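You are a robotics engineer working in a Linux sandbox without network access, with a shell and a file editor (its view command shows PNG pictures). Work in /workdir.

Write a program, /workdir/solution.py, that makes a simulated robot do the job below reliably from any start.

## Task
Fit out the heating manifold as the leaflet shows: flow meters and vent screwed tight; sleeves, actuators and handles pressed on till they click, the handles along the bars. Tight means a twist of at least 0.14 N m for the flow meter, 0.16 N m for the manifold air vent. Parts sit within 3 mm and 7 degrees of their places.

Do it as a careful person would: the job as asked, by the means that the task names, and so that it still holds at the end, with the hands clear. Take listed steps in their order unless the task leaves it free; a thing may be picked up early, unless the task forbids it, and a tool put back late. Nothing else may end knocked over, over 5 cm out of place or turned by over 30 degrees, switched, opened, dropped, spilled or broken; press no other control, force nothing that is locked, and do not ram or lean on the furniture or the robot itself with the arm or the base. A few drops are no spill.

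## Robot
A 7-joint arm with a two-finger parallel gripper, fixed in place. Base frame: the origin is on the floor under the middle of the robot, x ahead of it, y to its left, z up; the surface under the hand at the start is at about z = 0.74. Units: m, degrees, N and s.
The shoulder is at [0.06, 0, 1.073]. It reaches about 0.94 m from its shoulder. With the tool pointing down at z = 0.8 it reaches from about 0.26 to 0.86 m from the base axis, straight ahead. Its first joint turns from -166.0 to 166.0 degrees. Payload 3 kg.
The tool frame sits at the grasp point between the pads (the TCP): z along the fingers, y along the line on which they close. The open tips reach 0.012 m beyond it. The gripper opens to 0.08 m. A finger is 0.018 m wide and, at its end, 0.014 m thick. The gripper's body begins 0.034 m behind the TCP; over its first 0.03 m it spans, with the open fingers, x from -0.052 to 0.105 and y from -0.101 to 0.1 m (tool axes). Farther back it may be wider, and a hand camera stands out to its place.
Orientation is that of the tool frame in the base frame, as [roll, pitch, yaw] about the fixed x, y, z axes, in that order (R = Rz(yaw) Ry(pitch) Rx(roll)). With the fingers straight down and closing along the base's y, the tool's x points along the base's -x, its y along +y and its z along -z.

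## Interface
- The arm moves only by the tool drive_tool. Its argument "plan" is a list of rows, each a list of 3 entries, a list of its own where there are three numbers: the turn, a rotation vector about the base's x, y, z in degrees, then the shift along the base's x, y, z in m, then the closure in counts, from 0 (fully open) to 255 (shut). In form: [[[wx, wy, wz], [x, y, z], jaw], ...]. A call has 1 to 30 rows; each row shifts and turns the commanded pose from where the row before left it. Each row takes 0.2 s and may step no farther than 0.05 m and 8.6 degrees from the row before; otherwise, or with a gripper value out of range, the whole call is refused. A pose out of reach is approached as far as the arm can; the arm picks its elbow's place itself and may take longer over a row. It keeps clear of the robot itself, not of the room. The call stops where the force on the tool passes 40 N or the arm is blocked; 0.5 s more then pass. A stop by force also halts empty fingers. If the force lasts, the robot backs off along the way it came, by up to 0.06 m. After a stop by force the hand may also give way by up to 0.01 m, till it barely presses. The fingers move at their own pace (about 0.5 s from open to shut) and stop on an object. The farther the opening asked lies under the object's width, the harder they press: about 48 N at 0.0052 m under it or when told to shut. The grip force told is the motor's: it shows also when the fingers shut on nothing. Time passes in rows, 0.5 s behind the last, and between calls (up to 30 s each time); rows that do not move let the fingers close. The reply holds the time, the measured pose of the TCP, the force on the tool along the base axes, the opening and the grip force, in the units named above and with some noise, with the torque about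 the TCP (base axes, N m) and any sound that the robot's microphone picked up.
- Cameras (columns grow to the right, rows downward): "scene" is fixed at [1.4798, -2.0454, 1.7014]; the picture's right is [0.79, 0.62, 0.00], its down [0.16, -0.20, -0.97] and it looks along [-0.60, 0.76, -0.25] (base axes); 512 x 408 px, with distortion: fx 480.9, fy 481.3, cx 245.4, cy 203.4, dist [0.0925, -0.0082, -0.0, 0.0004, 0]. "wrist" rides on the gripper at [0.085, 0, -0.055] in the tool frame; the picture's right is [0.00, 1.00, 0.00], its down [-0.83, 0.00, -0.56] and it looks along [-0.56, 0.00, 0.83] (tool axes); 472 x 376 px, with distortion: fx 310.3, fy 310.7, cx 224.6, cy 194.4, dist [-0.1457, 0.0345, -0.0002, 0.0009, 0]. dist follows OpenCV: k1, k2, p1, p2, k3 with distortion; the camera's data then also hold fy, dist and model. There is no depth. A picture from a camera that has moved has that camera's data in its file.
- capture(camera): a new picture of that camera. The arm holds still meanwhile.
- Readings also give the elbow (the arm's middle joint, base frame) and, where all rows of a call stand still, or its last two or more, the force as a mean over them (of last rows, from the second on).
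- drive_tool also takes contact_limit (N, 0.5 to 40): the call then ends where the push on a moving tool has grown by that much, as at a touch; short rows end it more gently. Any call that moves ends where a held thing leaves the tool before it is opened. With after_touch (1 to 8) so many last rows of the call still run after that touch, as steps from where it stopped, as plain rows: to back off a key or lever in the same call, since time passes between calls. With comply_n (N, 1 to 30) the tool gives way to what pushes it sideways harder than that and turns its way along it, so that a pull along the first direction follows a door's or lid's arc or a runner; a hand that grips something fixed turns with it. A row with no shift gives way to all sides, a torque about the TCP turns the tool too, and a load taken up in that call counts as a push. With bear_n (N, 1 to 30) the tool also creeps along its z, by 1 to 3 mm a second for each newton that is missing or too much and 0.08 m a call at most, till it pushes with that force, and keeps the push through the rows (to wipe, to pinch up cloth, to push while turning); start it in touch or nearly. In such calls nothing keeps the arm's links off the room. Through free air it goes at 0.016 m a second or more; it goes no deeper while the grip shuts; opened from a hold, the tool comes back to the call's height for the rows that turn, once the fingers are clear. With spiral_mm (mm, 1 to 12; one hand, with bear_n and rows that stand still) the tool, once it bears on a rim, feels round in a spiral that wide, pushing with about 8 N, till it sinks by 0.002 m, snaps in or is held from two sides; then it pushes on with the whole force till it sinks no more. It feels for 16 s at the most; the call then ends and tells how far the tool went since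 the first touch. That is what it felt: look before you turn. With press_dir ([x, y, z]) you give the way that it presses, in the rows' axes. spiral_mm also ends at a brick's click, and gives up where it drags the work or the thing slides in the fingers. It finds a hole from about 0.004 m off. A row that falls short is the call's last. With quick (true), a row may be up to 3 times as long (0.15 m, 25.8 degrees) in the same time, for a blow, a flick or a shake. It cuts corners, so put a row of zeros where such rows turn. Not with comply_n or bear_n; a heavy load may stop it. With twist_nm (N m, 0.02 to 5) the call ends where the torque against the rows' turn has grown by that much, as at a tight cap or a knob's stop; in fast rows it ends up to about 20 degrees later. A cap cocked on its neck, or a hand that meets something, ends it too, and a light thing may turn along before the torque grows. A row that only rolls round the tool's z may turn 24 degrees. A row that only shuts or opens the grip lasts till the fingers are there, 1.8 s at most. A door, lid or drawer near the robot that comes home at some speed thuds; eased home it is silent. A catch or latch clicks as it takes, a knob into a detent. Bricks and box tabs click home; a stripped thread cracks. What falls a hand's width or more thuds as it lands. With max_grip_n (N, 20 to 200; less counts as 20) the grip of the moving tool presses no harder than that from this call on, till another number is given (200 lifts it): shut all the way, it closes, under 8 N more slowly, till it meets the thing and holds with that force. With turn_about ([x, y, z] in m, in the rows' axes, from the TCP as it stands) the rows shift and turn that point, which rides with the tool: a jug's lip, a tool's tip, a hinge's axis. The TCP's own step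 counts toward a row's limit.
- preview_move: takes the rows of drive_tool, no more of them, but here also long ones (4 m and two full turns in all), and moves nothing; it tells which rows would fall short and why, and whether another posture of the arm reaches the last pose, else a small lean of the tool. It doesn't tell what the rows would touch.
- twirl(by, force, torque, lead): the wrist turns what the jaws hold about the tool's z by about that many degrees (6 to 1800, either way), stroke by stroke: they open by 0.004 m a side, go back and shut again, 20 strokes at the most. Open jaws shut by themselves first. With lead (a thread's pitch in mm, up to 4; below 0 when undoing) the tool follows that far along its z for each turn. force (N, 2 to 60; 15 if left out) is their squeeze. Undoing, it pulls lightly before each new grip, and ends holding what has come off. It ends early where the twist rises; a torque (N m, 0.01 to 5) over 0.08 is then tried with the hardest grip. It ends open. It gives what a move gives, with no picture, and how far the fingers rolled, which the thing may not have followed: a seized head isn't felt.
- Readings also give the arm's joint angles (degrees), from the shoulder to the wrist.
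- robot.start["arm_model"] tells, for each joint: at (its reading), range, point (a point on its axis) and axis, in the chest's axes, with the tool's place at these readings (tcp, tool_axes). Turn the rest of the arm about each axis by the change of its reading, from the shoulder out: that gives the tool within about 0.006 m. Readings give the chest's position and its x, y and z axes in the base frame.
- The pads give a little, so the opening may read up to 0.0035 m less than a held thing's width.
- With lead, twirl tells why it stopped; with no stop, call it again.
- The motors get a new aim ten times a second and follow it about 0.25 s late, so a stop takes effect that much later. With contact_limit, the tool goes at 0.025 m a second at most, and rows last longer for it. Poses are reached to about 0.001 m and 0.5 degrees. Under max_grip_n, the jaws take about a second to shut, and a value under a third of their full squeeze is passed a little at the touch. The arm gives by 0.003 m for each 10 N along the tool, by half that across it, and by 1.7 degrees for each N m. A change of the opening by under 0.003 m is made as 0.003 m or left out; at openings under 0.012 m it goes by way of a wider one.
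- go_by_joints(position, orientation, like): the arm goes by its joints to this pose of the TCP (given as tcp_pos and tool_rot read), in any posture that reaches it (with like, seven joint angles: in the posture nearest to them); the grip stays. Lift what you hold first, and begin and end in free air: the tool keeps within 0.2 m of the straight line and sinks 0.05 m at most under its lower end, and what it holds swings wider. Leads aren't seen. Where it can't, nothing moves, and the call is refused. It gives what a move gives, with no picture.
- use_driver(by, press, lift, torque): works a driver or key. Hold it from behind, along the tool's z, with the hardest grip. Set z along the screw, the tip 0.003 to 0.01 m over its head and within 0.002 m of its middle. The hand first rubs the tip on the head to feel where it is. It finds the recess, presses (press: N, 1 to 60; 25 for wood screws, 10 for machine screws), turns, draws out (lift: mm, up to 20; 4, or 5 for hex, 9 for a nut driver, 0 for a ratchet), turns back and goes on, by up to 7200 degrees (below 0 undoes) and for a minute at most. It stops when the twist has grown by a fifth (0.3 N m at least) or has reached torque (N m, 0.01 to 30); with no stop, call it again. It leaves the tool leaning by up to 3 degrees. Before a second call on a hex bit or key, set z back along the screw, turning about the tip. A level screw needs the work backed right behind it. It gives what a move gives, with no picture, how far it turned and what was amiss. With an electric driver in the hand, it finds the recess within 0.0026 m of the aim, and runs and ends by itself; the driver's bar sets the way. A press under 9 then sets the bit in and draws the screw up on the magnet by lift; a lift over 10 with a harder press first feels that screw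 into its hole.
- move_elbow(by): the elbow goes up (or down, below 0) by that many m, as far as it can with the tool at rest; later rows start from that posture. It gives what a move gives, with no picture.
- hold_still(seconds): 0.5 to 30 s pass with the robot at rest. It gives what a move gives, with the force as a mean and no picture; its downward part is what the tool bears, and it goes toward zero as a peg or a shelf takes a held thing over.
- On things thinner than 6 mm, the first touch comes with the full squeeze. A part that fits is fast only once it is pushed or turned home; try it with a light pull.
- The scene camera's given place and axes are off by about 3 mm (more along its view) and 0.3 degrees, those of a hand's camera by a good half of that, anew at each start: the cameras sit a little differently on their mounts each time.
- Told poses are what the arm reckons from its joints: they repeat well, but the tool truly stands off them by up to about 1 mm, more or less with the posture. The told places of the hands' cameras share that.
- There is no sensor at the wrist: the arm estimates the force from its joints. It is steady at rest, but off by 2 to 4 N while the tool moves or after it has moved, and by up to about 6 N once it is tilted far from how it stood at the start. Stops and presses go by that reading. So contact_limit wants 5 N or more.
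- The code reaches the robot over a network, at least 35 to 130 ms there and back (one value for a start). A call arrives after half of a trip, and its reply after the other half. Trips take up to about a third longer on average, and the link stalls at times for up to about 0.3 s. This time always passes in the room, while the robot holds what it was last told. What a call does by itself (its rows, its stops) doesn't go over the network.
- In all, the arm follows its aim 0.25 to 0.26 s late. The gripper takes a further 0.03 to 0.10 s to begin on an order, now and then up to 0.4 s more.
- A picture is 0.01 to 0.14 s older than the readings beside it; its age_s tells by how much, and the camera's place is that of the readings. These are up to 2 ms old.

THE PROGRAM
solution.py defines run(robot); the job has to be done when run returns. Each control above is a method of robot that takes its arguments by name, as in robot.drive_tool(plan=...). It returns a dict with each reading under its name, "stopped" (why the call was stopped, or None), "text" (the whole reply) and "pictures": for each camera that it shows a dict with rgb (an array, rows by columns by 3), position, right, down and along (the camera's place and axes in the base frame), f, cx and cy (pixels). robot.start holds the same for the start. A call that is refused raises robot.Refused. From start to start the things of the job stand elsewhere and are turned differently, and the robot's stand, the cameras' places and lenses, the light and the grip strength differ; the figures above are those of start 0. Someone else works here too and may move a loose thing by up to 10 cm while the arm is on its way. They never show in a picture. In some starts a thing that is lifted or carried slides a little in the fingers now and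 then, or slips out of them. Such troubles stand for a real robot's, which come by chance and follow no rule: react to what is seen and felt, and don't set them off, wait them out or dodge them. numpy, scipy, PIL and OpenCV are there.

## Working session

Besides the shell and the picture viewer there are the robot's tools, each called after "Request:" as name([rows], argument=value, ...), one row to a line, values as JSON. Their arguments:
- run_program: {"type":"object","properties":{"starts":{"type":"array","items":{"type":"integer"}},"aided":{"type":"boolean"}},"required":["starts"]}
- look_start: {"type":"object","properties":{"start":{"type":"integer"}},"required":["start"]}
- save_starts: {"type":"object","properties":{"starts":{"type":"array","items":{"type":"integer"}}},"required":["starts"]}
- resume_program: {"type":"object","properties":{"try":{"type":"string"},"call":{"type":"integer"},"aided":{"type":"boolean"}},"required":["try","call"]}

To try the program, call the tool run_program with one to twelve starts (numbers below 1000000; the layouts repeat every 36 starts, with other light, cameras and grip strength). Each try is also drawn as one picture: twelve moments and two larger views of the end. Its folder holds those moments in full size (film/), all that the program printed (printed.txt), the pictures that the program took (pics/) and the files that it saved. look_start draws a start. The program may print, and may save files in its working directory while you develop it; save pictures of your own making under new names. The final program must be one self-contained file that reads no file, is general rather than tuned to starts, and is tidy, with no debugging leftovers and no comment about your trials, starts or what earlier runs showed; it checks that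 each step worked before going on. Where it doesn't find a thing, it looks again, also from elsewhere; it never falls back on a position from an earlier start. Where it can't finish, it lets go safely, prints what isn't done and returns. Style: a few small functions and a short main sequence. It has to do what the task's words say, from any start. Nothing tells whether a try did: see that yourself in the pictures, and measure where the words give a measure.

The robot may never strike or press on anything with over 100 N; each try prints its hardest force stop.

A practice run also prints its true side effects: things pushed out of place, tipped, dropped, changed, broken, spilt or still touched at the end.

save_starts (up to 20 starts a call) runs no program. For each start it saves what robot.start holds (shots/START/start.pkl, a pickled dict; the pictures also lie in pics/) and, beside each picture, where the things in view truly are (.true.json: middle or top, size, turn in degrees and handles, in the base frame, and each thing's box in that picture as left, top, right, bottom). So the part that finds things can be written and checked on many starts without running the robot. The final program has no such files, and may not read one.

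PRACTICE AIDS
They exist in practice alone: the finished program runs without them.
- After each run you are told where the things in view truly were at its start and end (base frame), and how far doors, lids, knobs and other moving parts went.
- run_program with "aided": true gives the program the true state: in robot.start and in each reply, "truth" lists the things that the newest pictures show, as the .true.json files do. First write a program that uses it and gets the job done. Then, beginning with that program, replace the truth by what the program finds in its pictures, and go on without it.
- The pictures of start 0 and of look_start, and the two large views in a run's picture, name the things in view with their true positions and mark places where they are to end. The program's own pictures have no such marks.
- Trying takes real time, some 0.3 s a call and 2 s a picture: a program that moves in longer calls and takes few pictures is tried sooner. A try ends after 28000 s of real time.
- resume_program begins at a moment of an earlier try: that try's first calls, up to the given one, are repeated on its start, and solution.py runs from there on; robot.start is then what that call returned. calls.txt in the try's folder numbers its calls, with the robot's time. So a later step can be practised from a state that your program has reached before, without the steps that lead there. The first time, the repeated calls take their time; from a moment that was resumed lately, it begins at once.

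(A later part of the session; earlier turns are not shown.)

Request:
run_program(starts=[13,14,15,17,18,19,5,10], aided=true)

```text
start 13: the program ran to its end; ended at 1110 s after 419 calls; force stops 0; side effects: none; picture: runs/017_start13/film.png
truly, at the start (base frame, m): valve insert middle [0.44, 0.276, 0.761], turned -77.0 degrees; valve insert middle [0.455, 0.209, 0.761], turned -60.0 degrees; valve insert middle [0.47, 0.143, 0.761], turned -43.0 degrees; red thermometer middle [0.572, 0.306, 0.757], turned -77.0 degrees; blue thermometer middle [0.588, 0.24, 0.757], turned -77.0 degrees; valve actuator middle [0.716, -0.334, 0.767], turned -102.0 degrees; flow meter middle [0.506, 0.291, 0.777], turned -77.0 degrees; locking sleeve middle [0.593, -0.357, 0.755], turned -78.0 degrees; valve actuator middle [0.827, -0.406, 0.767], turned -84.0 degrees; flow meter middle [0.521, 0.225, 0.777], turned -77.0 degrees; locking sleeve middle [0.528, -0.375, 0.755], turned -57.0 degrees; valve actuator middle [0.806, -0.474, 0.767], turned -125.0 degrees; flow meter middle [0.537, 0.159, 0.777], turned -77.0 degrees; locking sleeve middle [0.678, -0.478, 0.755], turned -64.0 degrees; manifold air vent middle [0.603, 0.174, 0.778], turned -77.0 degrees; red butterfly handle middle [0.51, -0.242, 0.751], turned -46.0 degrees
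truly, at the end (base frame, m): red thermometer middle [0.583, -0.018, 0.831], turned -74.0 degrees; blue thermometer middle [0.688, -0.018, 0.831], turned -58.0 degrees; valve actuator middle [0.687, -0.075, 0.848], turned -68.0 degrees; locking sleeve middle [0.583, -0.13, 0.835], turned -30.0 degrees; valve actuator middle [0.687, -0.13, 0.848], turned -109.0 degrees; locking sleeve middle [0.583, -0.185, 0.835], turned 27.0 degrees; valve actuator middle [0.687, -0.185, 0.848], turned 72.0 degrees; locking sleeve middle [0.583, -0.075, 0.835], turned 17.0 degrees; manifold air vent middle [0.583, -0.243, 0.853], turned -34.0 degrees; red butterfly handle middle [0.583, 0.045, 0.835], turned 90.0 degrees; blue butterfly handle middle [0.687, 0.045, 0.835], turned -90.0 degrees; drilled parts board middle [0.522, 0.224, 0.749], turned -77.0 degrees; manifold leaflet middle [0.96, 0.221, 0.873], turned -69.0 degrees
The manifold is fitted out.
real 3169 s

start 14: the program ran to its end; ended at 1307 s after 375 calls; force stops 0; side effects: none; picture: runs/017_start14/film.png
truly, at the start (base frame, m): valve actuator middle [0.776, 0.372, 0.767], turned -10.0 degrees; locking sleeve middle [0.569, 0.189, 0.755], turned -34.0 degrees; valve actuator middle [0.858, 0.249, 0.767], turned -46.0 degrees; locking sleeve middle [0.685, 0.259, 0.755], turned -11.0 degrees; valve actuator middle [0.876, 0.173, 0.767], turned -71.0 degrees; locking sleeve middle [0.734, 0.076, 0.755], turned -65.0 degrees; red butterfly handle middle [0.473, 0.152, 0.751], turned -71.0 degrees; blue butterfly handle middle [0.589, 0.093, 0.751], turned -69.0 degrees
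truly, at the end (base frame, m): valve actuator middle [0.578, 0.394, 0.848], turned -83.0 degrees; flow meter middle [0.543, 0.282, 0.851], turned -46.0 degrees; locking sleeve middle [0.504, 0.32, 0.835], turned -123.0 degrees; valve actuator middle [0.948, 0.25, 0.767], turned -43.0 degrees; locking sleeve middle [0.465, 0.359, 0.835], turned 151.0 degrees; valve actuator middle [0.617, 0.355, 0.848], turned -89.0 degrees; flow meter middle [0.504, 0.32, 0.851], turned -45.0 degrees; locking sleeve middle [0.543, 0.282, 0.835], turned 19.0 degrees; manifold air vent middle [0.584, 0.241, 0.853], turned -54.0 degrees; red butterfly handle middle [0.473, 0.152, 0.751], turned -71.0 degrees; blue butterfly handle middle [0.589, 0.093, 0.751], turned -69.0 degrees
Looking again, as the actuator is not where it was seen.
Looking again, as stopped in row 5: the held thing left the tool; the commanded pose is now the measured one.
Looking again, as there is no room to take the actuator.
Looking again, as there is no room to take the actuator.
Looking again, as there is no room to take the actuator.
Looking again, as there is no room to take the actuator.
Traceback (most recent call last):
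  File "solution.py", line 1289, in fit_out
    part, seat = choose(bench)
                 ~~~~~~^^^^^^^
  File "solution.py", line 1270, in choose
    raise Mishap(f'there is no room to take the {goal.kind.name}')
<run_path>.Mishap: there is no room to take the actuator

During handling of the above exception, another exception occurred:

Traceback (most recent call last):
  File "solution.py", line 1364, in run
    try: _run(_Proxy(robot))
         ~~~~^^^^^^^^^^^^^^^
  File "solution.py", line 1306, in run
    fit_out(bench)
    ~~~~~~~^^^^^^^
  File "solution.py", line 1294, in fit_out
    note('MISHAP', trouble)  #DEV
    ~~~~^^^^^^^^^^^^^^^^^^^
  File "solution.py", line 1339, in note
    if _STATE['mishaps'] > _LIMIT: raise RuntimeError('too many mishaps')
                                   ^^^^^^^^^^^^^^^^^^^^^^^^^^^^^^^^^^^^^^
RuntimeError: too many mishaps
real 3732 s

start 15: the program ran to its end; ended at 1104 s after 411 calls; force stops 0; side effects: none; picture: runs/017_start15/film.png
truly, at the start (base frame, m): valve insert middle [0.586, 0.293, 0.761], turned -68.0 degrees; valve insert middle [0.612, 0.23, 0.761], turned -51.0 degrees; valve insert middle [0.637, 0.167, 0.761], turned -34.0 degrees; red thermometer middle [0.712, 0.345, 0.757], turned -68.0 degrees; blue thermometer middle [0.738, 0.282, 0.757], turned -68.0 degrees; valve actuator middle [0.759, -0.232, 0.767], turned -120.0 degrees; flow meter middle [0.649, 0.319, 0.777], turned -68.0 degrees; locking sleeve middle [0.638, -0.31, 0.755], turned -90.0 degrees; valve actuator middle [0.702, -0.339, 0.767], turned -124.0 degrees; flow meter middle [0.675, 0.256, 0.777], turned -68.0 degrees; locking sleeve middle [0.56, -0.394, 0.755], turned -72.0 degrees; valve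 actuator middle [0.766, -0.452, 0.767], turned -59.0 degrees; flow meter middle [0.7, 0.193, 0.777], turned -68.0 degrees; locking sleeve middle [0.65, -0.402, 0.755], turned -85.0 degrees; manifold air vent middle [0.763, 0.219, 0.778], turned -68.0 degrees; red butterfly handle middle [0.579, -0.304, 0.751], turned -73.0 degrees
truly, at the end (base frame, m): red thermometer middle [0.583, -0.018, 0.831], turned -43.0 degrees; blue thermometer middle [0.687, -0.019, 0.831], turned -46.0 degrees; valve actuator middle [0.687, -0.075, 0.848], turned -34.0 degrees; flow meter middle [0.583, -0.075, 0.851], turned -45.0 degrees; locking sleeve middle [0.583, -0.075, 0.835], turned 82.0 degrees; valve actuator middle [0.687, -0.13, 0.848], turned -79.0 degrees; flow meter middle [0.583, -0.185, 0.851], turned -38.0 degrees; locking sleeve middle [0.583, -0.13, 0.835], turned 8.0 degrees; valve actuator middle [0.687, -0.185, 0.848], turned 119.0 degrees; flow meter middle [0.583, -0.13, 0.851], turned -31.0 degrees; locking sleeve middle [0.583, -0.185, 0.835], turned 1.0 degrees; manifold air vent middle [0.583, -0.243, 0.853], turned -36.0 degrees; red butterfly handle middle [0.583, 0.045, 0.835], turned -90.0 degrees; blue butterfly handle middle [0.687, 0.045, 0.835], turned 90.0 degrees; drilled parts board middle [0.675, 0.256, 0.749], turned -68.0 degrees; manifold leaflet middle [0.951, 0.152, 0.873], turned -82.0 degrees
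The manifold is fitted out.
real 3188 s

start 17: the program ran to its end; ended at 1054 s after 389 calls; force stops 1, the hardest at 40 N; side effects: none; picture: runs/017_start17/film.png
truly, at the start (base frame, m): red thermometer middle [0.297, 0.663, 0.757], turned -60.0 degrees; valve actuator middle [0.789, 0.359, 0.767], turned -24.0 degrees; locking sleeve middle [0.704, 0.263, 0.755], turned -47.0 degrees; valve actuator middle [0.847, 0.265, 0.767], turned -56.0 degrees; locking sleeve middle [0.768, 0.285, 0.755], turned -23.0 degrees; valve actuator middle [0.877, 0.199, 0.767], turned -62.0 degrees; locking sleeve middle [0.827, 0.087, 0.755], turned -18.0 degrees; manifold air vent middle [0.365, 0.545, 0.778], turned -60.0 degrees; red butterfly handle middle [0.545, 0.165, 0.751], turned -2.0 degrees; blue butterfly handle middle [0.667, 0.081, 0.751], turned -62.0 degrees
truly, at the end (base frame, m): red thermometer middle [0.425, 0.399, 0.831], turned -45.0 degrees; blue thermometer middle [0.499, 0.473, 0.831], turned -45.0 degrees; valve actuator middle [0.617, 0.355, 0.848], turned -97.0 degrees; locking sleeve middle [0.465, 0.359, 0.835], turned 97.0 degrees; valve actuator middle [0.539, 0.433, 0.848], turned -117.0 degrees; locking sleeve middle [0.504, 0.32, 0.835], turned 67.0 degrees; valve actuator middle [0.578, 0.394, 0.848], turned -114.0 degrees; locking sleeve middle [0.543, 0.281, 0.835], turned 55.0 degrees; manifold air vent middle [0.584, 0.24, 0.853], turned -31.0 degrees; red butterfly handle middle [0.38, 0.444, 0.835], turned 135.0 degrees; blue butterfly handle middle [0.454, 0.518, 0.835], turned -46.0 degrees; drilled parts board middle [0.273, 0.57, 0.749], turned -60.0 degrees; manifold leaflet middle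 [0.62, 0.742, 0.873], turned -37.0 degrees
Looking again, as the actuator is not where it was seen.
The manifold is fitted out.
real 3062 s

start 18: the program ran to its end; ended at 1086 s after 401 calls; force stops 0; side effects: none; picture: runs/017_start18/film.png
truly, at the start (base frame, m): red thermometer middle [0.294, 0.756, 0.757], turned -51.0 degrees; valve actuator middle [0.763, 0.383, 0.767], turned -26.0 degrees; flow meter middle [0.241, 0.713, 0.777], turned -51.0 degrees; locking sleeve middle [0.719, 0.231, 0.755], turned -78.0 degrees; valve actuator middle [0.779, 0.206, 0.767], turned -47.0 degrees; flow meter middle [0.284, 0.66, 0.777], turned -51.0 degrees; locking sleeve middle [0.835, 0.233, 0.755], turned -30.0 degrees; valve actuator middle [0.889, 0.138, 0.767], turned -51.0 degrees; flow meter middle [0.327, 0.607, 0.777], turned -51.0 degrees; locking sleeve middle [0.715, 0.123, 0.755], turned -53.0 degrees; manifold air vent middle [0.38, 0.65, 0.778], turned -51.0 degrees; red butterfly handle middle [0.526, 0.117, 0.751], turned -19.0 degrees; blue butterfly handle middle [0.677, 0.079, 0.751], turned -73.0 degrees
truly, at the end (base frame, m): red thermometer middle [0.425, 0.399, 0.831], turned -39.0 degrees; blue thermometer middle [0.499, 0.473, 0.831], turned -30.0 degrees; valve actuator middle [0.539, 0.433, 0.848], turned 41.0 degrees; locking sleeve middle [0.504, 0.32, 0.835], turned -59.0 degrees; valve actuator middle [0.617, 0.355, 0.848], turned 25.0 degrees; locking sleeve middle [0.465, 0.359, 0.835], turned -87.0 degrees; valve actuator middle [0.578, 0.394, 0.848], turned -58.0 degrees; locking sleeve middle [0.543, 0.281, 0.835], turned 33.0 degrees; manifold air vent middle [0.584, 0.24,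 0.853], turned -21.0 degrees; red butterfly handle middle [0.38, 0.444, 0.835], turned 134.0 degrees; blue butterfly handle middle [0.454, 0.518, 0.835], turned -45.0 degrees; drilled parts board middle [0.284, 0.66, 0.749], turned -51.0 degrees; manifold leaflet middle [0.513, 0.831, 0.873], turned -43.0 degrees
The manifold is fitted out.
real 3058 s

start 19: the program ran to its end; ended at 1003 s after 384 calls; force stops 0; side effects: none; picture: runs/017_start19/film.png
truly, at the start (base frame, m): red thermometer middle [0.209, 0.609, 0.757], turned -30.0 degrees; blue thermometer middle [0.268, 0.575, 0.757], turned -30.0 degrees; valve actuator middle [0.711, 0.388, 0.767], turned -20.0 degrees; flow meter middle [0.175, 0.55, 0.777], turned -30.0 degrees; locking sleeve middle [0.674, 0.265, 0.755], turned -18.0 degrees; valve actuator middle [0.863, 0.265, 0.767], turned -78.0 degrees; flow meter middle [0.234, 0.516, 0.777], turned -30.0 degrees; locking sleeve middle [0.792, 0.223, 0.755], turned -22.0 degrees; valve actuator middle [0.835, 0.157, 0.767], turned -58.0 degrees; flow meter middle [0.293, 0.482, 0.777], turned -30.0 degrees; locking sleeve middle [0.785, 0.084, 0.755], turned -45.0 degrees; manifold air vent middle [0.327, 0.541, 0.778], turned -30.0 degrees; red butterfly handle middle [0.635, 0.14, 0.751], turned -23.0 degrees; blue butterfly handle middle [0.74, 0.044, 0.751], turned -66.0 degrees
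truly, at the end (base frame, m): red thermometer middle [0.425, 0.4, 0.831], turned -16.0 degrees; blue thermometer middle [0.499, 0.473, 0.831], turned -15.0 degrees; valve actuator middle [0.578, 0.394, 0.848], turned 53.0 degrees; locking sleeve middle [0.465, 0.359, 0.835], turned 143.0 degrees; valve actuator middle [0.617, 0.355, 0.848], turned -93.0 degrees; locking sleeve middle [0.543, 0.281, 0.835], turned 48.0 degrees; valve actuator middle [0.539, 0.433, 0.848], turned 19.0 degrees; locking sleeve middle [0.504, 0.32, 0.835], turned 33.0 degrees; manifold air vent middle [0.584, 0.24, 0.853], turned 9.0 degrees; red butterfly handle middle [0.38, 0.444, 0.835], turned 135.0 degrees; blue butterfly handle middle [0.454, 0.518, 0.835], turned -46.0 degrees; drilled parts board middle [0.234, 0.516, 0.749], turned -30.0 degrees; manifold leaflet middle [0.525, 0.699, 0.873], turned -26.0 degrees
The manifold is fitted out.
real 2955 s

start 5: the program ran to its end; ended at 1030 s after 364 calls; force stops 0; side effects: none; picture: runs/017_start5/film.png
truly, at the start (base frame, m): valve insert middle [0.275, 0.58, 0.761], turned 3.0 degrees; valve insert middle [0.341, 0.563, 0.761], turned 20.0 degrees; red thermometer middle [0.243, 0.728, 0.757], turned -14.0 degrees; blue thermometer middle [0.309, 0.711, 0.757], turned -14.0 degrees; valve actuator middle [0.746, 0.302, 0.767], turned -83.0 degrees; locking sleeve middle [0.645, 0.247, 0.755], turned -17.0 degrees; valve actuator middle [0.842, 0.311, 0.767], turned -47.0 degrees; flow meter middle [0.292, 0.646, 0.777], turned -14.0 degrees; locking sleeve middle [0.612, 0.195, 0.755], turned -24.0 degrees; valve actuator middle [0.859, 0.214, 0.767], turned -48.0 degrees; flow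 meter middle [0.358, 0.629, 0.777], turned -14.0 degrees; locking sleeve middle [0.771, 0.096, 0.755], turned -46.0 degrees; manifold air vent middle [0.375, 0.694, 0.778], turned -14.0 degrees; red butterfly handle middle [0.648, 0.115, 0.751], turned -16.0 degrees; blue butterfly handle middle [0.588, 0.035, 0.751], turned -16.0 degrees
truly, at the end (base frame, m): red thermometer middle [0.425, 0.399, 0.831], turned 1.0 degrees; blue thermometer middle [0.499, 0.473, 0.831], turned 2.0 degrees; valve actuator middle [0.617, 0.355, 0.848], turned 8.0 degrees; locking sleeve middle [0.504, 0.32, 0.835], turned 155.0 degrees; valve actuator middle [0.578, 0.394, 0.848], turned -76.0 degrees; locking sleeve middle [0.465, 0.359, 0.835], turned 117.0 degrees; valve actuator middle [0.539, 0.433, 0.848], turned -105.0 degrees; locking sleeve middle [0.543, 0.281, 0.835], turned 38.0 degrees; manifold air vent middle [0.584, 0.24, 0.853], turned 8.0 degrees; red butterfly handle middle [0.38, 0.444, 0.835], turned 135.0 degrees; blue butterfly handle middle [0.454, 0.518, 0.835], turned 135.0 degrees; drilled parts board middle [0.292, 0.646, 0.749], turned -14.0 degrees; manifold leaflet middle [0.534, 0.79, 0.873], turned -47.0 degrees
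The manifold is fitted out.
real 2991 s

start 10: the program ran to its end; ended at 1121 s after 410 calls; force stops 0; side effects: none; picture: runs/017_start10/film.png
truly, at the start (base frame, m): valve insert middle [0.152, 0.46, 0.761], turned -26.0 degrees; valve insert middle [0.213, 0.43, 0.761], turned -9.0 degrees; valve insert middle [0.275, 0.401, 0.761], turned 8.0 degrees; red thermometer middle [0.211, 0.582, 0.757], turned -26.0 degrees; blue thermometer middle [0.272, 0.553, 0.757], turned -26.0 degrees; valve actuator middle [0.742, 0.264, 0.767], turned -10.0 degrees; flow meter middle [0.181, 0.521, 0.777], turned -26.0 degrees; locking sleeve middle [0.517, 0.21, 0.755], turned -42.0 degrees; valve actuator middle [0.826, 0.354, 0.767], turned -83.0 degrees; flow meter middle [0.243, 0.492, 0.777], turned -26.0 degrees; locking sleeve middle [0.694, 0.15, 0.755], turned -31.0 degrees; valve actuator middle [0.869, 0.218, 0.767], turned -72.0 degrees; flow meter middle [0.304, 0.462, 0.777], turned -26.0 degrees; locking sleeve middle [0.834, 0.14, 0.755], turned -26.0 degrees; manifold air vent middle [0.333, 0.523, 0.778], turned -26.0 degrees; red butterfly handle middle [0.567, 0.099, 0.751], turned -22.0 degrees
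truly, at the end (base frame, m): red thermometer middle [0.425, 0.4, 0.831], turned -11.0 degrees; blue thermometer middle [0.499, 0.473, 0.831], turned -14.0 degrees; valve actuator middle [0.539, 0.433, 0.848], turned 34.0 degrees; locking sleeve middle [0.465, 0.359, 0.835], turned 41.0 degrees; valve actuator middle [0.578, 0.394, 0.848], turned -130.0 degrees; locking sleeve middle [0.543, 0.282, 0.835], turned 45.0 degrees; valve actuator middle [0.617, 0.355, 0.848], turned -88.0 degrees; locking sleeve middle [0.504, 0.32, 0.835], turned 55.0 degrees; manifold air vent middle [0.584, 0.241, 0.853], turned 15.0 degrees; red butterfly handle middle [0.38, 0.444, 0.835], turned 134.0 degrees; blue butterfly handle middle [0.454, 0.518, 0.835], turned -45.0 degrees; drilled parts board middle [0.243, 0.492, 0.749], turned -26.0 degrees; manifold leaflet middle [0.551, 0.772, 0.873], turned -46.0 degrees
Looking again, as the actuator is not where it was seen.
The red handle has shifted between the pads.
The manifold is fitted out.
real 3281 s
```

```bash
cd /workdir; wc -l src/*; cat src/a_head.py src/b_shapes.py
```

```text
  104 src/a_head.py
  211 src/b_shapes.py
  239 src/c_vision.py
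  187 src/d_plan.py
  104 src/e_arm.py
  196 src/f_bench.py
  270 src/g_job.py
   56 src/z_dev.py
 1367 total
"""Fit out the heating manifold as its leaflet shows, guided by the wrist camera.

Lengths are in mm and angles in degrees; a pose is a 4 x 4 matrix in the base frame.
"""
from dataclasses import dataclass
from functools import lru_cache
from itertools import product

import cv2
import numpy as np
from numpy.linalg import inv, norm
from scipy.ndimage import maximum_filter1d
from scipy.optimize import least_squares
from scipy.spatial import ConvexHull
from scipy.spatial.transform import Rotation

BENCH = 740
SHOULDER = np.array([60, 0, 1073])


class Mishap(Exception):
    """A step did not work out."""


# ---------------------------------------------------------------- poses

def shift(x=0.0, y=0.0, z=0.0):
    pose = np.eye(4)
    pose[:3, 3] = x, y, z
    return pose


def turn(x=0.0, y=0.0, z=0.0):
    pose = np.eye(4)
    pose[:3, :3] = cv2.Rodrigues(np.radians([float(x), y, z]))[0]
    return pose


def nudge(six):
    return shift(*six[:3]) @ turn(*six[3:])


def apply(pose, points):
    return np.asarray(points, float) @ pose[:3, :3].T + pose[:3, 3]


def place_of(pose):
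    return pose[:3, 3].copy()


def heading(vector):
    return np.degrees(np.arctan2(vector[1], vector[0]))


def yaw_of(pose):
    return heading((pose[1, 1], -pose[0, 1]))


def lean_of(pose):
    return np.degrees(np.arccos(np.clip(pose[2, 2], -1, 1)))


def apart(a, b):
    return norm(a[:2, 3] - b[:2, 3])


def wrap(angle, period=360):
    return (angle + period / 2) % period - period / 2


def unit(vectors):
    return vectors / (norm(vectors, axis=-1, keepdims=True) + 1e-9)


def stance(place, yaw, tilt=0.0):
    """A tool pose with level jaws: the camera looks towards yaw, and tilt swings the fingers that way."""
    return shift(*place) @ turn(z=yaw) @ turn(y=180 - tilt)


def tilt_of(tool):
    fingers = (turn(z=-yaw_of(tool)) @ tool)[:3, 2]
    return heading((-fingers[2], fingers[0]))


def bearing(tool):
    return heading(place_of(tool) - SHOULDER)


def twist_of(tool):
    """How far the wrist is turned from the middle of its range."""
    return wrap(yaw_of(tool) - bearing(tool) - 45)


def between(start, goal, step=45):
    """Poses along a straight line, with the wrist turning the way round that its range allows."""
    swing = twist_of(goal) - twist_of(start) + wrap(bearing(goal) - bearing(start))
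    dip, way = tilt_of(goal) - tilt_of(start), place_of(goal) - place_of(start)
    count = int(max(norm(way) / step, np.hypot(swing, dip) / 7.5)) + 1
    return [stance(place_of(start) + way * share, yaw_of(start) + swing * share, tilt_of(start) + dip * share)
            for share in np.arange(1, count) / count] + [goal]


def raised(tool, level):
    return shift(z=max(level - tool[2, 3], 0)) @ tool


# ---------------------------------------------------------------- shapes

class Solid:
    """A convex piece of a thing, with points along its edges."""

    def __init__(self, colour, corners):
        self.colour, self.corners = colour, np.asarray(corners, float)
        hull = ConvexHull(self.corners)
        self.planes = np.unique(hull.equations.round(5), axis=0)
        edges = []
        for face, side in product(range(len(hull.simplices)), range(3)):
            other = hull.neighbors[face, side]
            normals = hull.equations[[face, other], :3]
            if other > face and normals[0] @ normals[1] < 0.9999:
                a, b = self.corners[np.delete(hull.simplices[face], side)]
                count = max(1, round(norm(b - a) / 2))
                edges += [[a + (b - a) * (k + 0.5) / count, unit(b - a), *normals] for k in range(count)]
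        self.edges = np.array(edges)

    def outside(self, points):
        """How far each point lies beyond each face."""
        return points @ self.planes[:, :3].T + self.planes[:, 3]

    def hides(self, points, eye, margin):
        rate = (eye - points) @ self.planes[:, :3].T + 1e-9
        reach = (margin - self.outside(points)) / rate
        return np.where(rate < 0, reach, 0).max(axis=1) < np.where(rate > 0, reach, 1).min(axis=1)

    def skin(self, step=5):
        """Points spread over the surface."""
        spans = zip(self.corners.min(axis=0), self.corners.max(axis=0))
        grid = np.array(list(product(*[np.linspace(a, b, int((b - a) / step) + 2) for a, b in spans])))
        depth = self.outside(grid).max(axis=1)
        return np.r_[grid[(depth < 0.01) & (depth > 1 - step)], self.edges[::2, 0], self.corners]


def lathe(colour, *rings, at=np.eye(4), sides=32):
    """The solid spanned by rings, each (radius, height)."""
    angle = np.arange(sides) * 2 * np.pi / sides
    return Solid(colour, apply(at, [[r * np.cos(a), r * np.sin(a), z] for r, z in rings for a in angle]))


def loft(colour, *levels):
    """The solid spanned by rectangles, each (x range, y range, z)."""
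    return Solid(colour, [(x, y, z) for xs, ys, z in levels for x in xs for y in ys])


def box(colour, *ranges):
    return Solid(colour, list(product(*ranges)))


def corners_of(solids, pose):
    return apply(pose, np.concatenate([solid.corners for solid in solids]))


def outline(solids, eye):
    """Points and directions of the creases and contours that show from the eye."""
    solids = [solid for solid in solids if solid.colour != 'clear']
    edges = np.concatenate([solid.edges for solid in solids])
    facing = np.einsum('nij,nj->ni', edges[:, 2:], eye - edges[:, 0]) > 0
    crease = (edges[:, 2] * edges[:, 3]).sum(axis=1) < 0.88
    edges = edges[(facing[:, 0] != facing[:, 1]) | (crease & facing[:, 0])]
    for solid in solids:
        edges = edges[~solid.hides(edges[:, 0], eye, -0.15)]
    return edges[:, 0], edges[:, 1]


@lru_cache
def fingers(opening):
    """The fingers in the tool's frame."""
    def span(side, inner, outer):
        return side * (opening / 2 + inner), side * (opening / 2 + outer)
    return [loft('plain', *[((-half, half), span(side, inner, outer), z) for half, inner, outer, z in levels])
            for side in (-1, 1)
            for levels in ([(9, 0, 14, 12), (9.5, 0, 15.5, -8)], [(9.5, 3, 16, -7), (11, 6, 29, -34)])]


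PALM = [loft('plain', ((-17, 17), (-101, 101), -33), ((-26, 26), (-104, 104), -60), ((-33, 33), (-104, 104), -100)),
        loft('plain', ((-53, 0), (-25, 25), -44), ((-53, 0), (-25, 25), -100)),
        loft('plain', ((72, 98), (-15, 15), -47), ((66, 107), (-15, 15), -58), ((66, 107), (-15, 15), -90)),
        loft('plain', ((0, 70), (-15, 15), -66), ((0, 70), (-15, 15), -100)),
        lathe('plain', (50, -100), (55, -260), sides=12)]
DRUM = lathe('plain', (57, -58), (57, 130), at=turn(x=-90), sides=12)
FOREARM = Solid('plain', np.r_[DRUM.corners, lathe('plain', (57, -260), (57, -259), sides=12).corners]).skin(12)


@dataclass(eq=False)
class Kind:
    """A sort of part; its origin is on its axis, at the face that it sits on."""
    name: str
    solids: list
    width: float    # between the pads
    waist: tuple    # the stretch of its axis that is so wide
    grip: float     # the best height to hold it at
    leans: tuple    # the angles from upright at which it can rest on the bench
    level: float    # height of its seat over the bench
    entry: float    # how far above its seat it meets the fitting
    period: int = 0         # a turn that leaves it looking the same, 0 if it is round
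    torque: float = 0.0     # the least N m that count as screwed tight
    clicks: bool = False

    def __post_init__(self):
        self.corners = corners_of(self.solids, np.eye(4))
        self.head = [solid for solid in self.solids if solid.corners[:, 2].max() > 0.5]
        self.middle = np.array([0, 0, (self.corners[:, 2].min() + self.corners[:, 2].max()) / 2])

    def grounding(self, pose):
        """The shift that brings a part so posed to rest on the origin."""
        return shift(*-apply(pose, self.middle)[:2], -apply(pose, self.corners)[:, 2].min())


@dataclass(eq=False)
class Part:
    kind: Kind
    pose: np.ndarray
    handy: bool = False     # known to stay within easy reach

    @property
    def middle(self):
        return apply(self.pose, self.kind.middle)

    def distance(self, point):
        """How far the point lies outside the part, seen from above."""
        plan = cv2.convexHull(np.float32(apply(self.pose, self.kind.corners)[:, :2]))
        return -cv2.pointPolygonTest(plan, (float(point[0]), float(point[1])), True)

    def settled(self):
        """The part as it comes to rest on the bench when it is let go."""
        lean = min(self.kind.leans, key=lambda lean: abs(lean - lean_of(self.pose)))
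        attitude = turn(z=heading(self.pose[:, 2]) + 90 if lean % 180 else heading(self.pose[:, 0])) @ turn(x=lean)
        return Part(self.kind, shift(*self.middle[:2], BENCH) @ self.kind.grounding(attitude) @ attitude)


def peg(length, *seals):
    return [lathe('brass', (7, -length), (7.9, 1 - length), (7.9, 0))] + [
        lathe('brass', (8.1, z - 0.8), (8.1, z + 0.8)) for z in seals]


def thermometer(colour):
    solids = [lathe('plain', (3.6, -15.6), (3.6, 0)), lathe(colour, (19.5, 0), (19.5, 11), (18.3, 13.3)),
              lathe('white', (14.2, 13.2), (14.2, 13.4))]
    return Kind(f'{colour} thermometer', solids, 38.5, (0, 12), 15, (0, 43, 90, 180), 92, 15)


def handle(colour):
    wing = [(6, 0), (19.3, 0), (27.9, 8.2), (27.9, 21.5), (18, 21.5), (6, 12.2)]
    solids = [Solid(colour, [(side * x, y, z) for x, z in wing for y in (-4.5, 4.5)]) for side in (-1, 1)]
    solids.append(lathe(colour, (9.7, 0), (9.7, 13.3), (8.3, 16)))
    return Kind(f'{colour} handle', solids, 19.4, (7, 16), 15, (0, 90, 180), 84, 8, period=180, clicks=True)


INSERT = Kind('valve insert', peg(15.2, -4.2, -10.2) + [
    lathe('brass', (11.7, 0), (11.7, 11.5), at=turn(z=30), sides=6), lathe('brass', (4.5, 11.5), (4.5, 16.7)),
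    lathe('plain', (1.8, 16.7), (1.8, 21), sides=16)], 20, (0, 12), 15, (0, 90), 92, 15, period=60)
METER = Kind('flow meter', peg(12, -4) + [
    lathe('black', (12.2, 0), (12.2, 13.3)), lathe('clear', (7, 13.3), (7, 50)),
    lathe('red', (4.4, 40), (4.4, 42.5))], 14, (28, 50), 29, (0, 99), 92, 12, torque=0.14)
VENT = Kind('air vent', peg(12.2, -4.2) + [
    lathe('plain', (10.8, 0), (10.8, 6.8)), lathe('brass', (12.2, 6.8), (16, 10.7), (16, 34.5)),
    lathe('brass', (16.9, 34.5), (16.9, 42.2), (14, 43.7)), lathe('black', (4.7, 43.7), (4.7, 52.7))],
    33, (11, 42), 30, (0, 88), 92, 12, torque=0.16)
SLEEVE = Kind('sleeve', [
    lathe('plain', (14.2, -0.1), (14.2, 0.1)), lathe('red', (16.7, 0), (16.7, 29.7)),
    lathe('black', (7.4, 29.6), (7.4, 29.8))], 33, (0, 30), 32, (0, 90, 180), 80, 35, clicks=True)
ACTUATOR = Kind('actuator', [
    lathe('white', (15, -0.1), (15, 0.1)), lathe('white', (18, 0), (18, 10.2)),
    lathe('white', (20.5, 10.2), (20.5, 48.3)), lathe('white', (20.5, 48.3), (16.5, 52.5)),
    lathe('blue', (9, 52.5), (9, 54))], 40.5, (10, 48), 35, (0, 90, 180), 80, 24, clicks=True)
DIALS = {colour: thermometer(colour) for colour in ('red', 'blue')}
HANDLES = {colour: handle(colour) for colour in ('red', 'blue')}

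# The board's frame lies on its top, at its middle hole.
BOARD = [box('wood', (-100, 100), (-100, 100), (-18, 0))]
HOLE = [lathe('black', (8, -0.2), (8, 0))]
HOLES = [(kind, shift(x, y)) for (y, x), kind in zip(product((-68, 0, 68), repeat=2),
                                                     [INSERT] * 3 + [METER] * 3 + [*DIALS.values(), VENT])]

# The manifold's frame lies on the bench under its middle; x runs from the valves to the vent.
FLOW, RETURN = -52, 52
PORTS, FEET, POCKET, STEM, END = (55, 0, -55), (84, -84), -112, -175, 113


def bar(y, colour):
    """One bar's body, and the fittings on it whose edges can be measured."""
    along = shift(0, y, 60) @ turn(y=90)
    body = [box('white', (-131, 134), (y - 16, y + 16), (44, 76)),
            lathe('brass', (17, -213), (17, -131), at=along, sides=12),
            lathe('brass', (19.5, -213), (19.5, -200), at=along, sides=12),
            lathe(colour, (17.2, -161), (17.2, -153), at=along, sides=12),
            lathe('brass', (10, 76), (10, 82), at=shift(END, y), sides=12)]
    body += [box('plain', (x - 15, x + 15), (0, 1.6 * y), (0, 4)) for x in FEET]
    body += [lathe('plain', (11, low), (11, 44), at=shift(x, y), sides=8)
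             for xs, low in ((FEET, 4), (PORTS, 20)) for x in xs]
    fittings = [lathe('brass', (8.8, 74), (8.8, 83.8), at=shift(STEM, y)),
                lathe('white', (4, 83.8), (4, 92), at=shift(STEM, y), sides=20)]
    fittings += [lathe('brass', (16.3, 76), (16.3, 79.3), at=shift(x, y)) for x in PORTS]
    for x, outer, inner in [(POCKET, 8.8, 5.8)] + [(x, 12.8, 9.6) for x in PORTS + (END,) * (y == FLOW)]:
        fittings += [lathe('brass', (outer, 76), (outer, 92), at=shift(x, y)),
                     lathe('plain', (inner, 91.9), (inner, 92.1), at=shift(x, y))]
    return body, fittings


BODY, FITTINGS = (sum(pieces, []) for pieces in zip(bar(FLOW, 'red'), bar(RETURN, 'blue')))

# The leaflet's steps in their order: what goes where on the manifold.
LEAFLET = ([(INSERT, x, RETURN) for x in PORTS] + [(METER, x, FLOW) for x in PORTS] + [(VENT, END, FLOW)]
           + [(SLEEVE, x, FLOW) for x in PORTS] + [(ACTUATOR, x, RETURN) for x in PORTS]
           + [(DIALS['blue'], POCKET, RETURN), (DIALS['red'], POCKET, FLOW)]
           + [(HANDLES['blue'], STEM, RETURN), (HANDLES['red'], STEM, FLOW)])
```

```bash
cd /workdir; cat src/d_plan.py
```

```text
# ---------------------------------------------------------------- planning

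UPPER_ARM, LOWER_ARM, HAND = (82.5, 316), (-82.5, 384), (88, 207)       # across and along each link
MARGINS = {9: 0, 5: 12, 2: 40}      # room left round the hand, and what it costs to have so little
TILTS = (0, -10, -20, -30, -35, -40, -45, -50, -55, 10, 20, 30)
SPOTS = sorted(product(range(-150, 151, 75), (-185, -250)), key=lambda spot: abs(spot[0]) / 4 - spot[1])
DETOUR, SKEWED = 300, 1500      # the costs of putting a part down on the way, and of a hold that is askew
RIGHTING = 5                    # the cost of each degree by which a part is left leaning


def posture(tool):
    """(joint angles, the wrist's pose) with the elbow at its highest, or None if the tool is out of reach."""
    spin, fingers = np.radians(np.arange(-110, 111)), tool[:3, 2]
    side = np.cross((0, 0, 1), place_of(tool) - SHOULDER)
    side = unit(side - fingers * (side @ fingers))
    hinges = np.outer(np.cos(spin), side) + np.outer(np.sin(spin), np.cross(fingers, side))
    wrists = apply(tool, (0, 0, -HAND[1])) + HAND[0] * np.cross(hinges, fingers) - SHOULDER
    reach, swing = norm(wrists, axis=1), np.arctan2(wrists[:, 1], wrists[:, 0])

    def slope(link, other, way):
        corner = (norm(link) ** 2 + reach ** 2 - norm(other) ** 2) / (2 * norm(link) * reach)
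        return np.arccos(wrists[:, 2] / reach) + way * np.arccos(np.clip(corner, -1, 1)) - np.arctan2(*link)

    upper, lower = slope(UPPER_ARM, LOWER_ARM, -1), slope(LOWER_ARM, UPPER_ARM, 1)
    forearms = np.c_[np.sin(lower) * np.cos(swing), np.sin(lower) * np.sin(swing), np.cos(lower)]
    skew = np.abs((forearms * hinges).sum(axis=1))
    k = np.argmin(skew + 0.004 * np.abs(spin))
    wrist = np.eye(4)
    wrist[:3] = np.transpose([np.cross(hinges[k], forearms[k]), hinges[k], forearms[k], wrists[k] + SHOULDER])
    swing, upper, lower = np.degrees([swing[k], upper[k], lower[k]])
    roll, hand = inv(turn(z=swing) @ turn(y=lower)) @ wrist, inv(wrist) @ tool
    bend, twist = heading(hand[2::-2, 2]), wrap(heading(hand[1, 1::-1]) + 45)
    if skew[k] < 0.02 and 260 < reach[k] < 714 and -25 < bend < 165 and abs(twist) < 150 and abs(twist_of(tool)) < 150:
        return np.array([swing, upper, 0, lower - upper, heading(roll[:, 0]), bend, twist - 45]), wrist
    return None


@lru_cache
def hand_points(opening):
    return np.concatenate([solid.skin() for solid in fingers(opening) + PALM])


class Terrain:
    """How high things stand, on a plan of the bench with a cell for each mm."""

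    def __init__(self, things, manifold):
        self.corner, self.along = np.round(place_of(manifold)[:2]) - 700, yaw_of(manifold)
        heights = np.full((1400, 1400), BENCH, np.float32)
        for solid, pose in [(solid, pose) for solids, pose in things for solid in solids]:
            cells = self.cells(apply(pose, solid.corners))
            box = tuple(slice(low, high + 1) for low, high in zip(cells.min(axis=0), cells.max(axis=0)))
            planes = solid.planes @ inv(pose)
            rise = np.where(np.abs(planes[:, 2]) < 1e-4, 1e-4, planes[:, 2])
            levels = -((np.moveaxis(np.mgrid[box], 0, 2) + self.corner) @ planes[:, :2].T + planes[:, 3]) / rise
            top, bottom = levels[..., rise > 0].min(axis=2), levels[..., rise < 0].max(axis=2)
            heights[box] = np.maximum(heights[box], np.where(top >= bottom, top, 0))
        self.heights = {margin: cv2.dilate(heights, cv2.getStructuringElement(cv2.MORPH_ELLIPSE, (2 * margin + 1,) * 2))
                        for margin in MARGINS}
        patch = [(x, y, 3) for x, y in product(range(-36, 37, 9), repeat=2)]
        self.spots = [manifold @ shift(*spot) for spot in SPOTS if self.under(manifold @ shift(*spot), patch, 9)]

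    def cells(self, points):
        return np.clip(np.round(points[:, :2] - self.corner).astype(int), 0, 1399)

    def under(self, pose, points, margin):
        """Whether everything stays under these points; a few of them are tried first."""
        return all((self.heights[margin][tuple(self.cells(some).T)] + 1.4 < some[:, 2]).all()
                   for some in (apply(pose, points[::every]) for every in (41, 1)))

    def cost(self, tool, width):
        """(cost, opening) of coming straight down to this pose round a thing that wide; infinite without room."""
        for margin, cost in MARGINS.items():
            opening = min(round(width + 5 + 1.5 * margin), 80)
            if self.under(tool, hand_points(opening), margin):
                reached = posture(tool)
                if not reached or not self.under(reached[1], FOREARM, 9):
                    break
                stretch = max(norm(place_of(reached[1]) - SHOULDER) - 690, 0)
                return cost + abs(twist_of(tool)) / 20 + abs(reached[0][4]) / 10 + stretch, opening
        return np.inf, 80

    def cheapest(self, ways, onward=lambda tool, width: 0):
        """(cost, tool pose, opening) of the best of these ways, each (cost, tool pose, width), given in rising order."""
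        best = np.inf, None, 80
        for cost, tool, width in ways:
            if cost >= best[0]:
                break
            extra, opening = self.cost(tool, width)
            if cost + extra < best[0] and cost + extra + onward(tool, width) < best[0]:
                best = cost + extra + onward(tool, width), tool, opening
        return best

    def way_out(self, tool, held, opening):
        """The nearest tool pose to this one from which a held part can rise without catching under anything."""
        for distance, angle in product((0, 4, 8, 14, 20, 30), range(0, 360, 20)):
            moved = shift(*turn(z=angle)[:2, 0] * distance) @ tool
            if self.under(moved @ held.pose, held.kind.corners, 2) and self.under(moved, hand_points(opening), 2):
                return moved
        return tool

    def route(self, start, goal, held):
        """Poses that carry a held part to the goal, no higher than what stands in the way demands."""
        tops = cv2.dilate(self.heights[9], np.ones((25, 25))) + 22
        poses, levels = [start] + between(start, goal, 25), []
        for tool in poses:
            reached = posture(tool)
            points = np.r_[apply(tool, hand_points(80)), apply(tool @ held.pose, held.kind.corners),
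                           apply(reached[1] if reached else tool @ shift(z=-HAND[1]), FOREARM)]
            levels.append(tool[2, 3] + (tops[tuple(self.cells(points).T)] - points[:, 2]).max())
        levels = maximum_filter1d(np.maximum(levels, start[2, 3]), 3)
        levels[-1] = max(levels[-1], goal[2, 3])
        levels = np.minimum(np.maximum.accumulate(levels), np.maximum.accumulate(levels[::-1])[::-1])
        return [shift(z=level - tool[2, 3]) @ tool for tool, level in zip(poses, levels)] + [goal]


def askew(held):
    """Whether the pads meet a part at a slant, so that it may turn between them."""
    return abs(held.pose[1, 2]) > 0.2 or (held.kind.period == 180 and 0.5 < abs(held.pose[1, 0]) < 0.97)


def grasps(terrain, part, tilts=TILTS):
    """The ways to hold a part between level jaws, the cheapest first."""
    kind, pose, upright = part.kind, part.pose, abs(part.pose[2, 2]) > 0.9
    own, yaws = heading(pose[:, 0 if upright else 2]), {}
    square = {0: 0, 60: 60, 180: 90}[kind.period] if upright else 180     # from one square hold to the next
    for yaw in [*terrain.along + np.arange(0, 360, 10), *own + np.arange(0, 360 * bool(square), 30)]:
        skew = abs(wrap(yaw - own, square)) if square else 0
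        if square < 90 or not 1 < skew < 20:
            yaws[yaw] = skew + SKEWED * (square >= 90 and skew > 1)
    offsets = [(0, 0), (0, -4), (0, -8), (0, -12), (4, 0), (-4, 0)]
    ways = [(yaws[yaw] + 60 * bool(tilt) + max(-tilt, 2 * tilt) + 1.5 * abs(rise) + 6 * abs(x) - 2 * z,
             yaw, tilt, rise, x, z)
            for yaw, tilt, rise, (x, z) in product(yaws, tilts, (9, 6, 3, 1, 0, -4, -8, -12, -18), offsets)]
    for cost, yaw, tilt, rise, x, z in sorted(ways):
        tool = stance(apply(pose, (0, 0, kind.grip + rise)), yaw, tilt) @ shift(x, 0, z)
        held = inv(tool) @ pose
        x, _, z = apply(held, [(0, 0, z) for z in range(*kind.waist)]).T
        if np.sum((np.abs(x) < 7.5) & (-7.5 < z) & (z < 10.5)) > 5:
            _, y, z = apply(held, kind.corners).T
            wide = cost > SKEWED or (kind.period == 180 and abs(held[1, 0]) > 0.7)
            if z.min() > -31 and (np.abs(y).max() < 36 or not wide):
                yield cost, tool, 2 * np.abs(y).max() if wide else kind.width


def places(terrain, held, width, seat, tilt):
    """The ways to put down a part held with the hand so tilted, the cheapest first: on its seat or on the bench."""
    kind, ways, rests = held.kind, [], [(RIGHTING * 90, tilt)]
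    if not askew(held):
        slant = heading((stance((0, 0, 0), 0) @ held.pose)[2::-2, 2])
        if seat is not None and abs(slant) < (12 if kind.clicks else 48):
            ways = [(abs(slant), seat @ turn(z=yaw) @ inv(held.pose)) for yaw in range(0, 360, kind.period or 15)]
        rests = [(RIGHTING * lean + 8 * abs(give), wrap(slant - side * lean + give))
                 for lean, side, give in product(kind.leans, (1, -1), (0, 5, -5, 15, -15))
                 if (abs(give) < 9 or lean or kind.clicks) and (lean % 180 or side > 0)]
    for cost, tilt in rests:
        rest = kind.grounding(stance((0, 0, 0), 0, tilt) @ held.pose) @ stance((0, 0, 0), 0, tilt)
        if -56 < tilt < 46 and apply(rest, hand_points(80))[:, 2].min() > 1.4:
            ways += [(DETOUR + cost + rank, spot @ turn(z=yaw) @ rest)
                     for rank, spot in enumerate(terrain.spots) for yaw in range(0, 360, 30)]
    return sorted([(cost + abs(wrap(yaw_of(tool) - terrain.along, 180)) / 3, tool, width) for cost, tool in ways],
                  key=lambda way: way[0])


def plan(terrain, part, seat):
    """(cost, tool pose, opening) of the grasp that makes for the best move of the part."""
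    known = {}

    def onward(tool, width):
        held = Part(part.kind, inv(tool) @ part.pose)
        key = *held.pose[:3, 2:].round(1).ravel(), round(width), askew(held)
        if key not in known:
            known[key] = terrain.cheapest(places(terrain, held, width, seat, tilt_of(tool)))[0]
        return known[key]

    return terrain.cheapest(grasps(terrain, part), onward)


def destination(terrain, held, width, seat, tilt):
    """The tool pose for putting down a held part; if that leaves it lying, then so that the next hold can right it."""
    def onward(tool, _):
        part = Part(held.kind, tool @ held.pose)
        lean = lean_of(part.pose)
        return 100 * (lean > 30 and plan(terrain, part, seat)[0] > DETOUR + RIGHTING * (lean - 16))

    return terrain.cheapest(places(terrain, held, width, seat, tilt), onward)[1]
```

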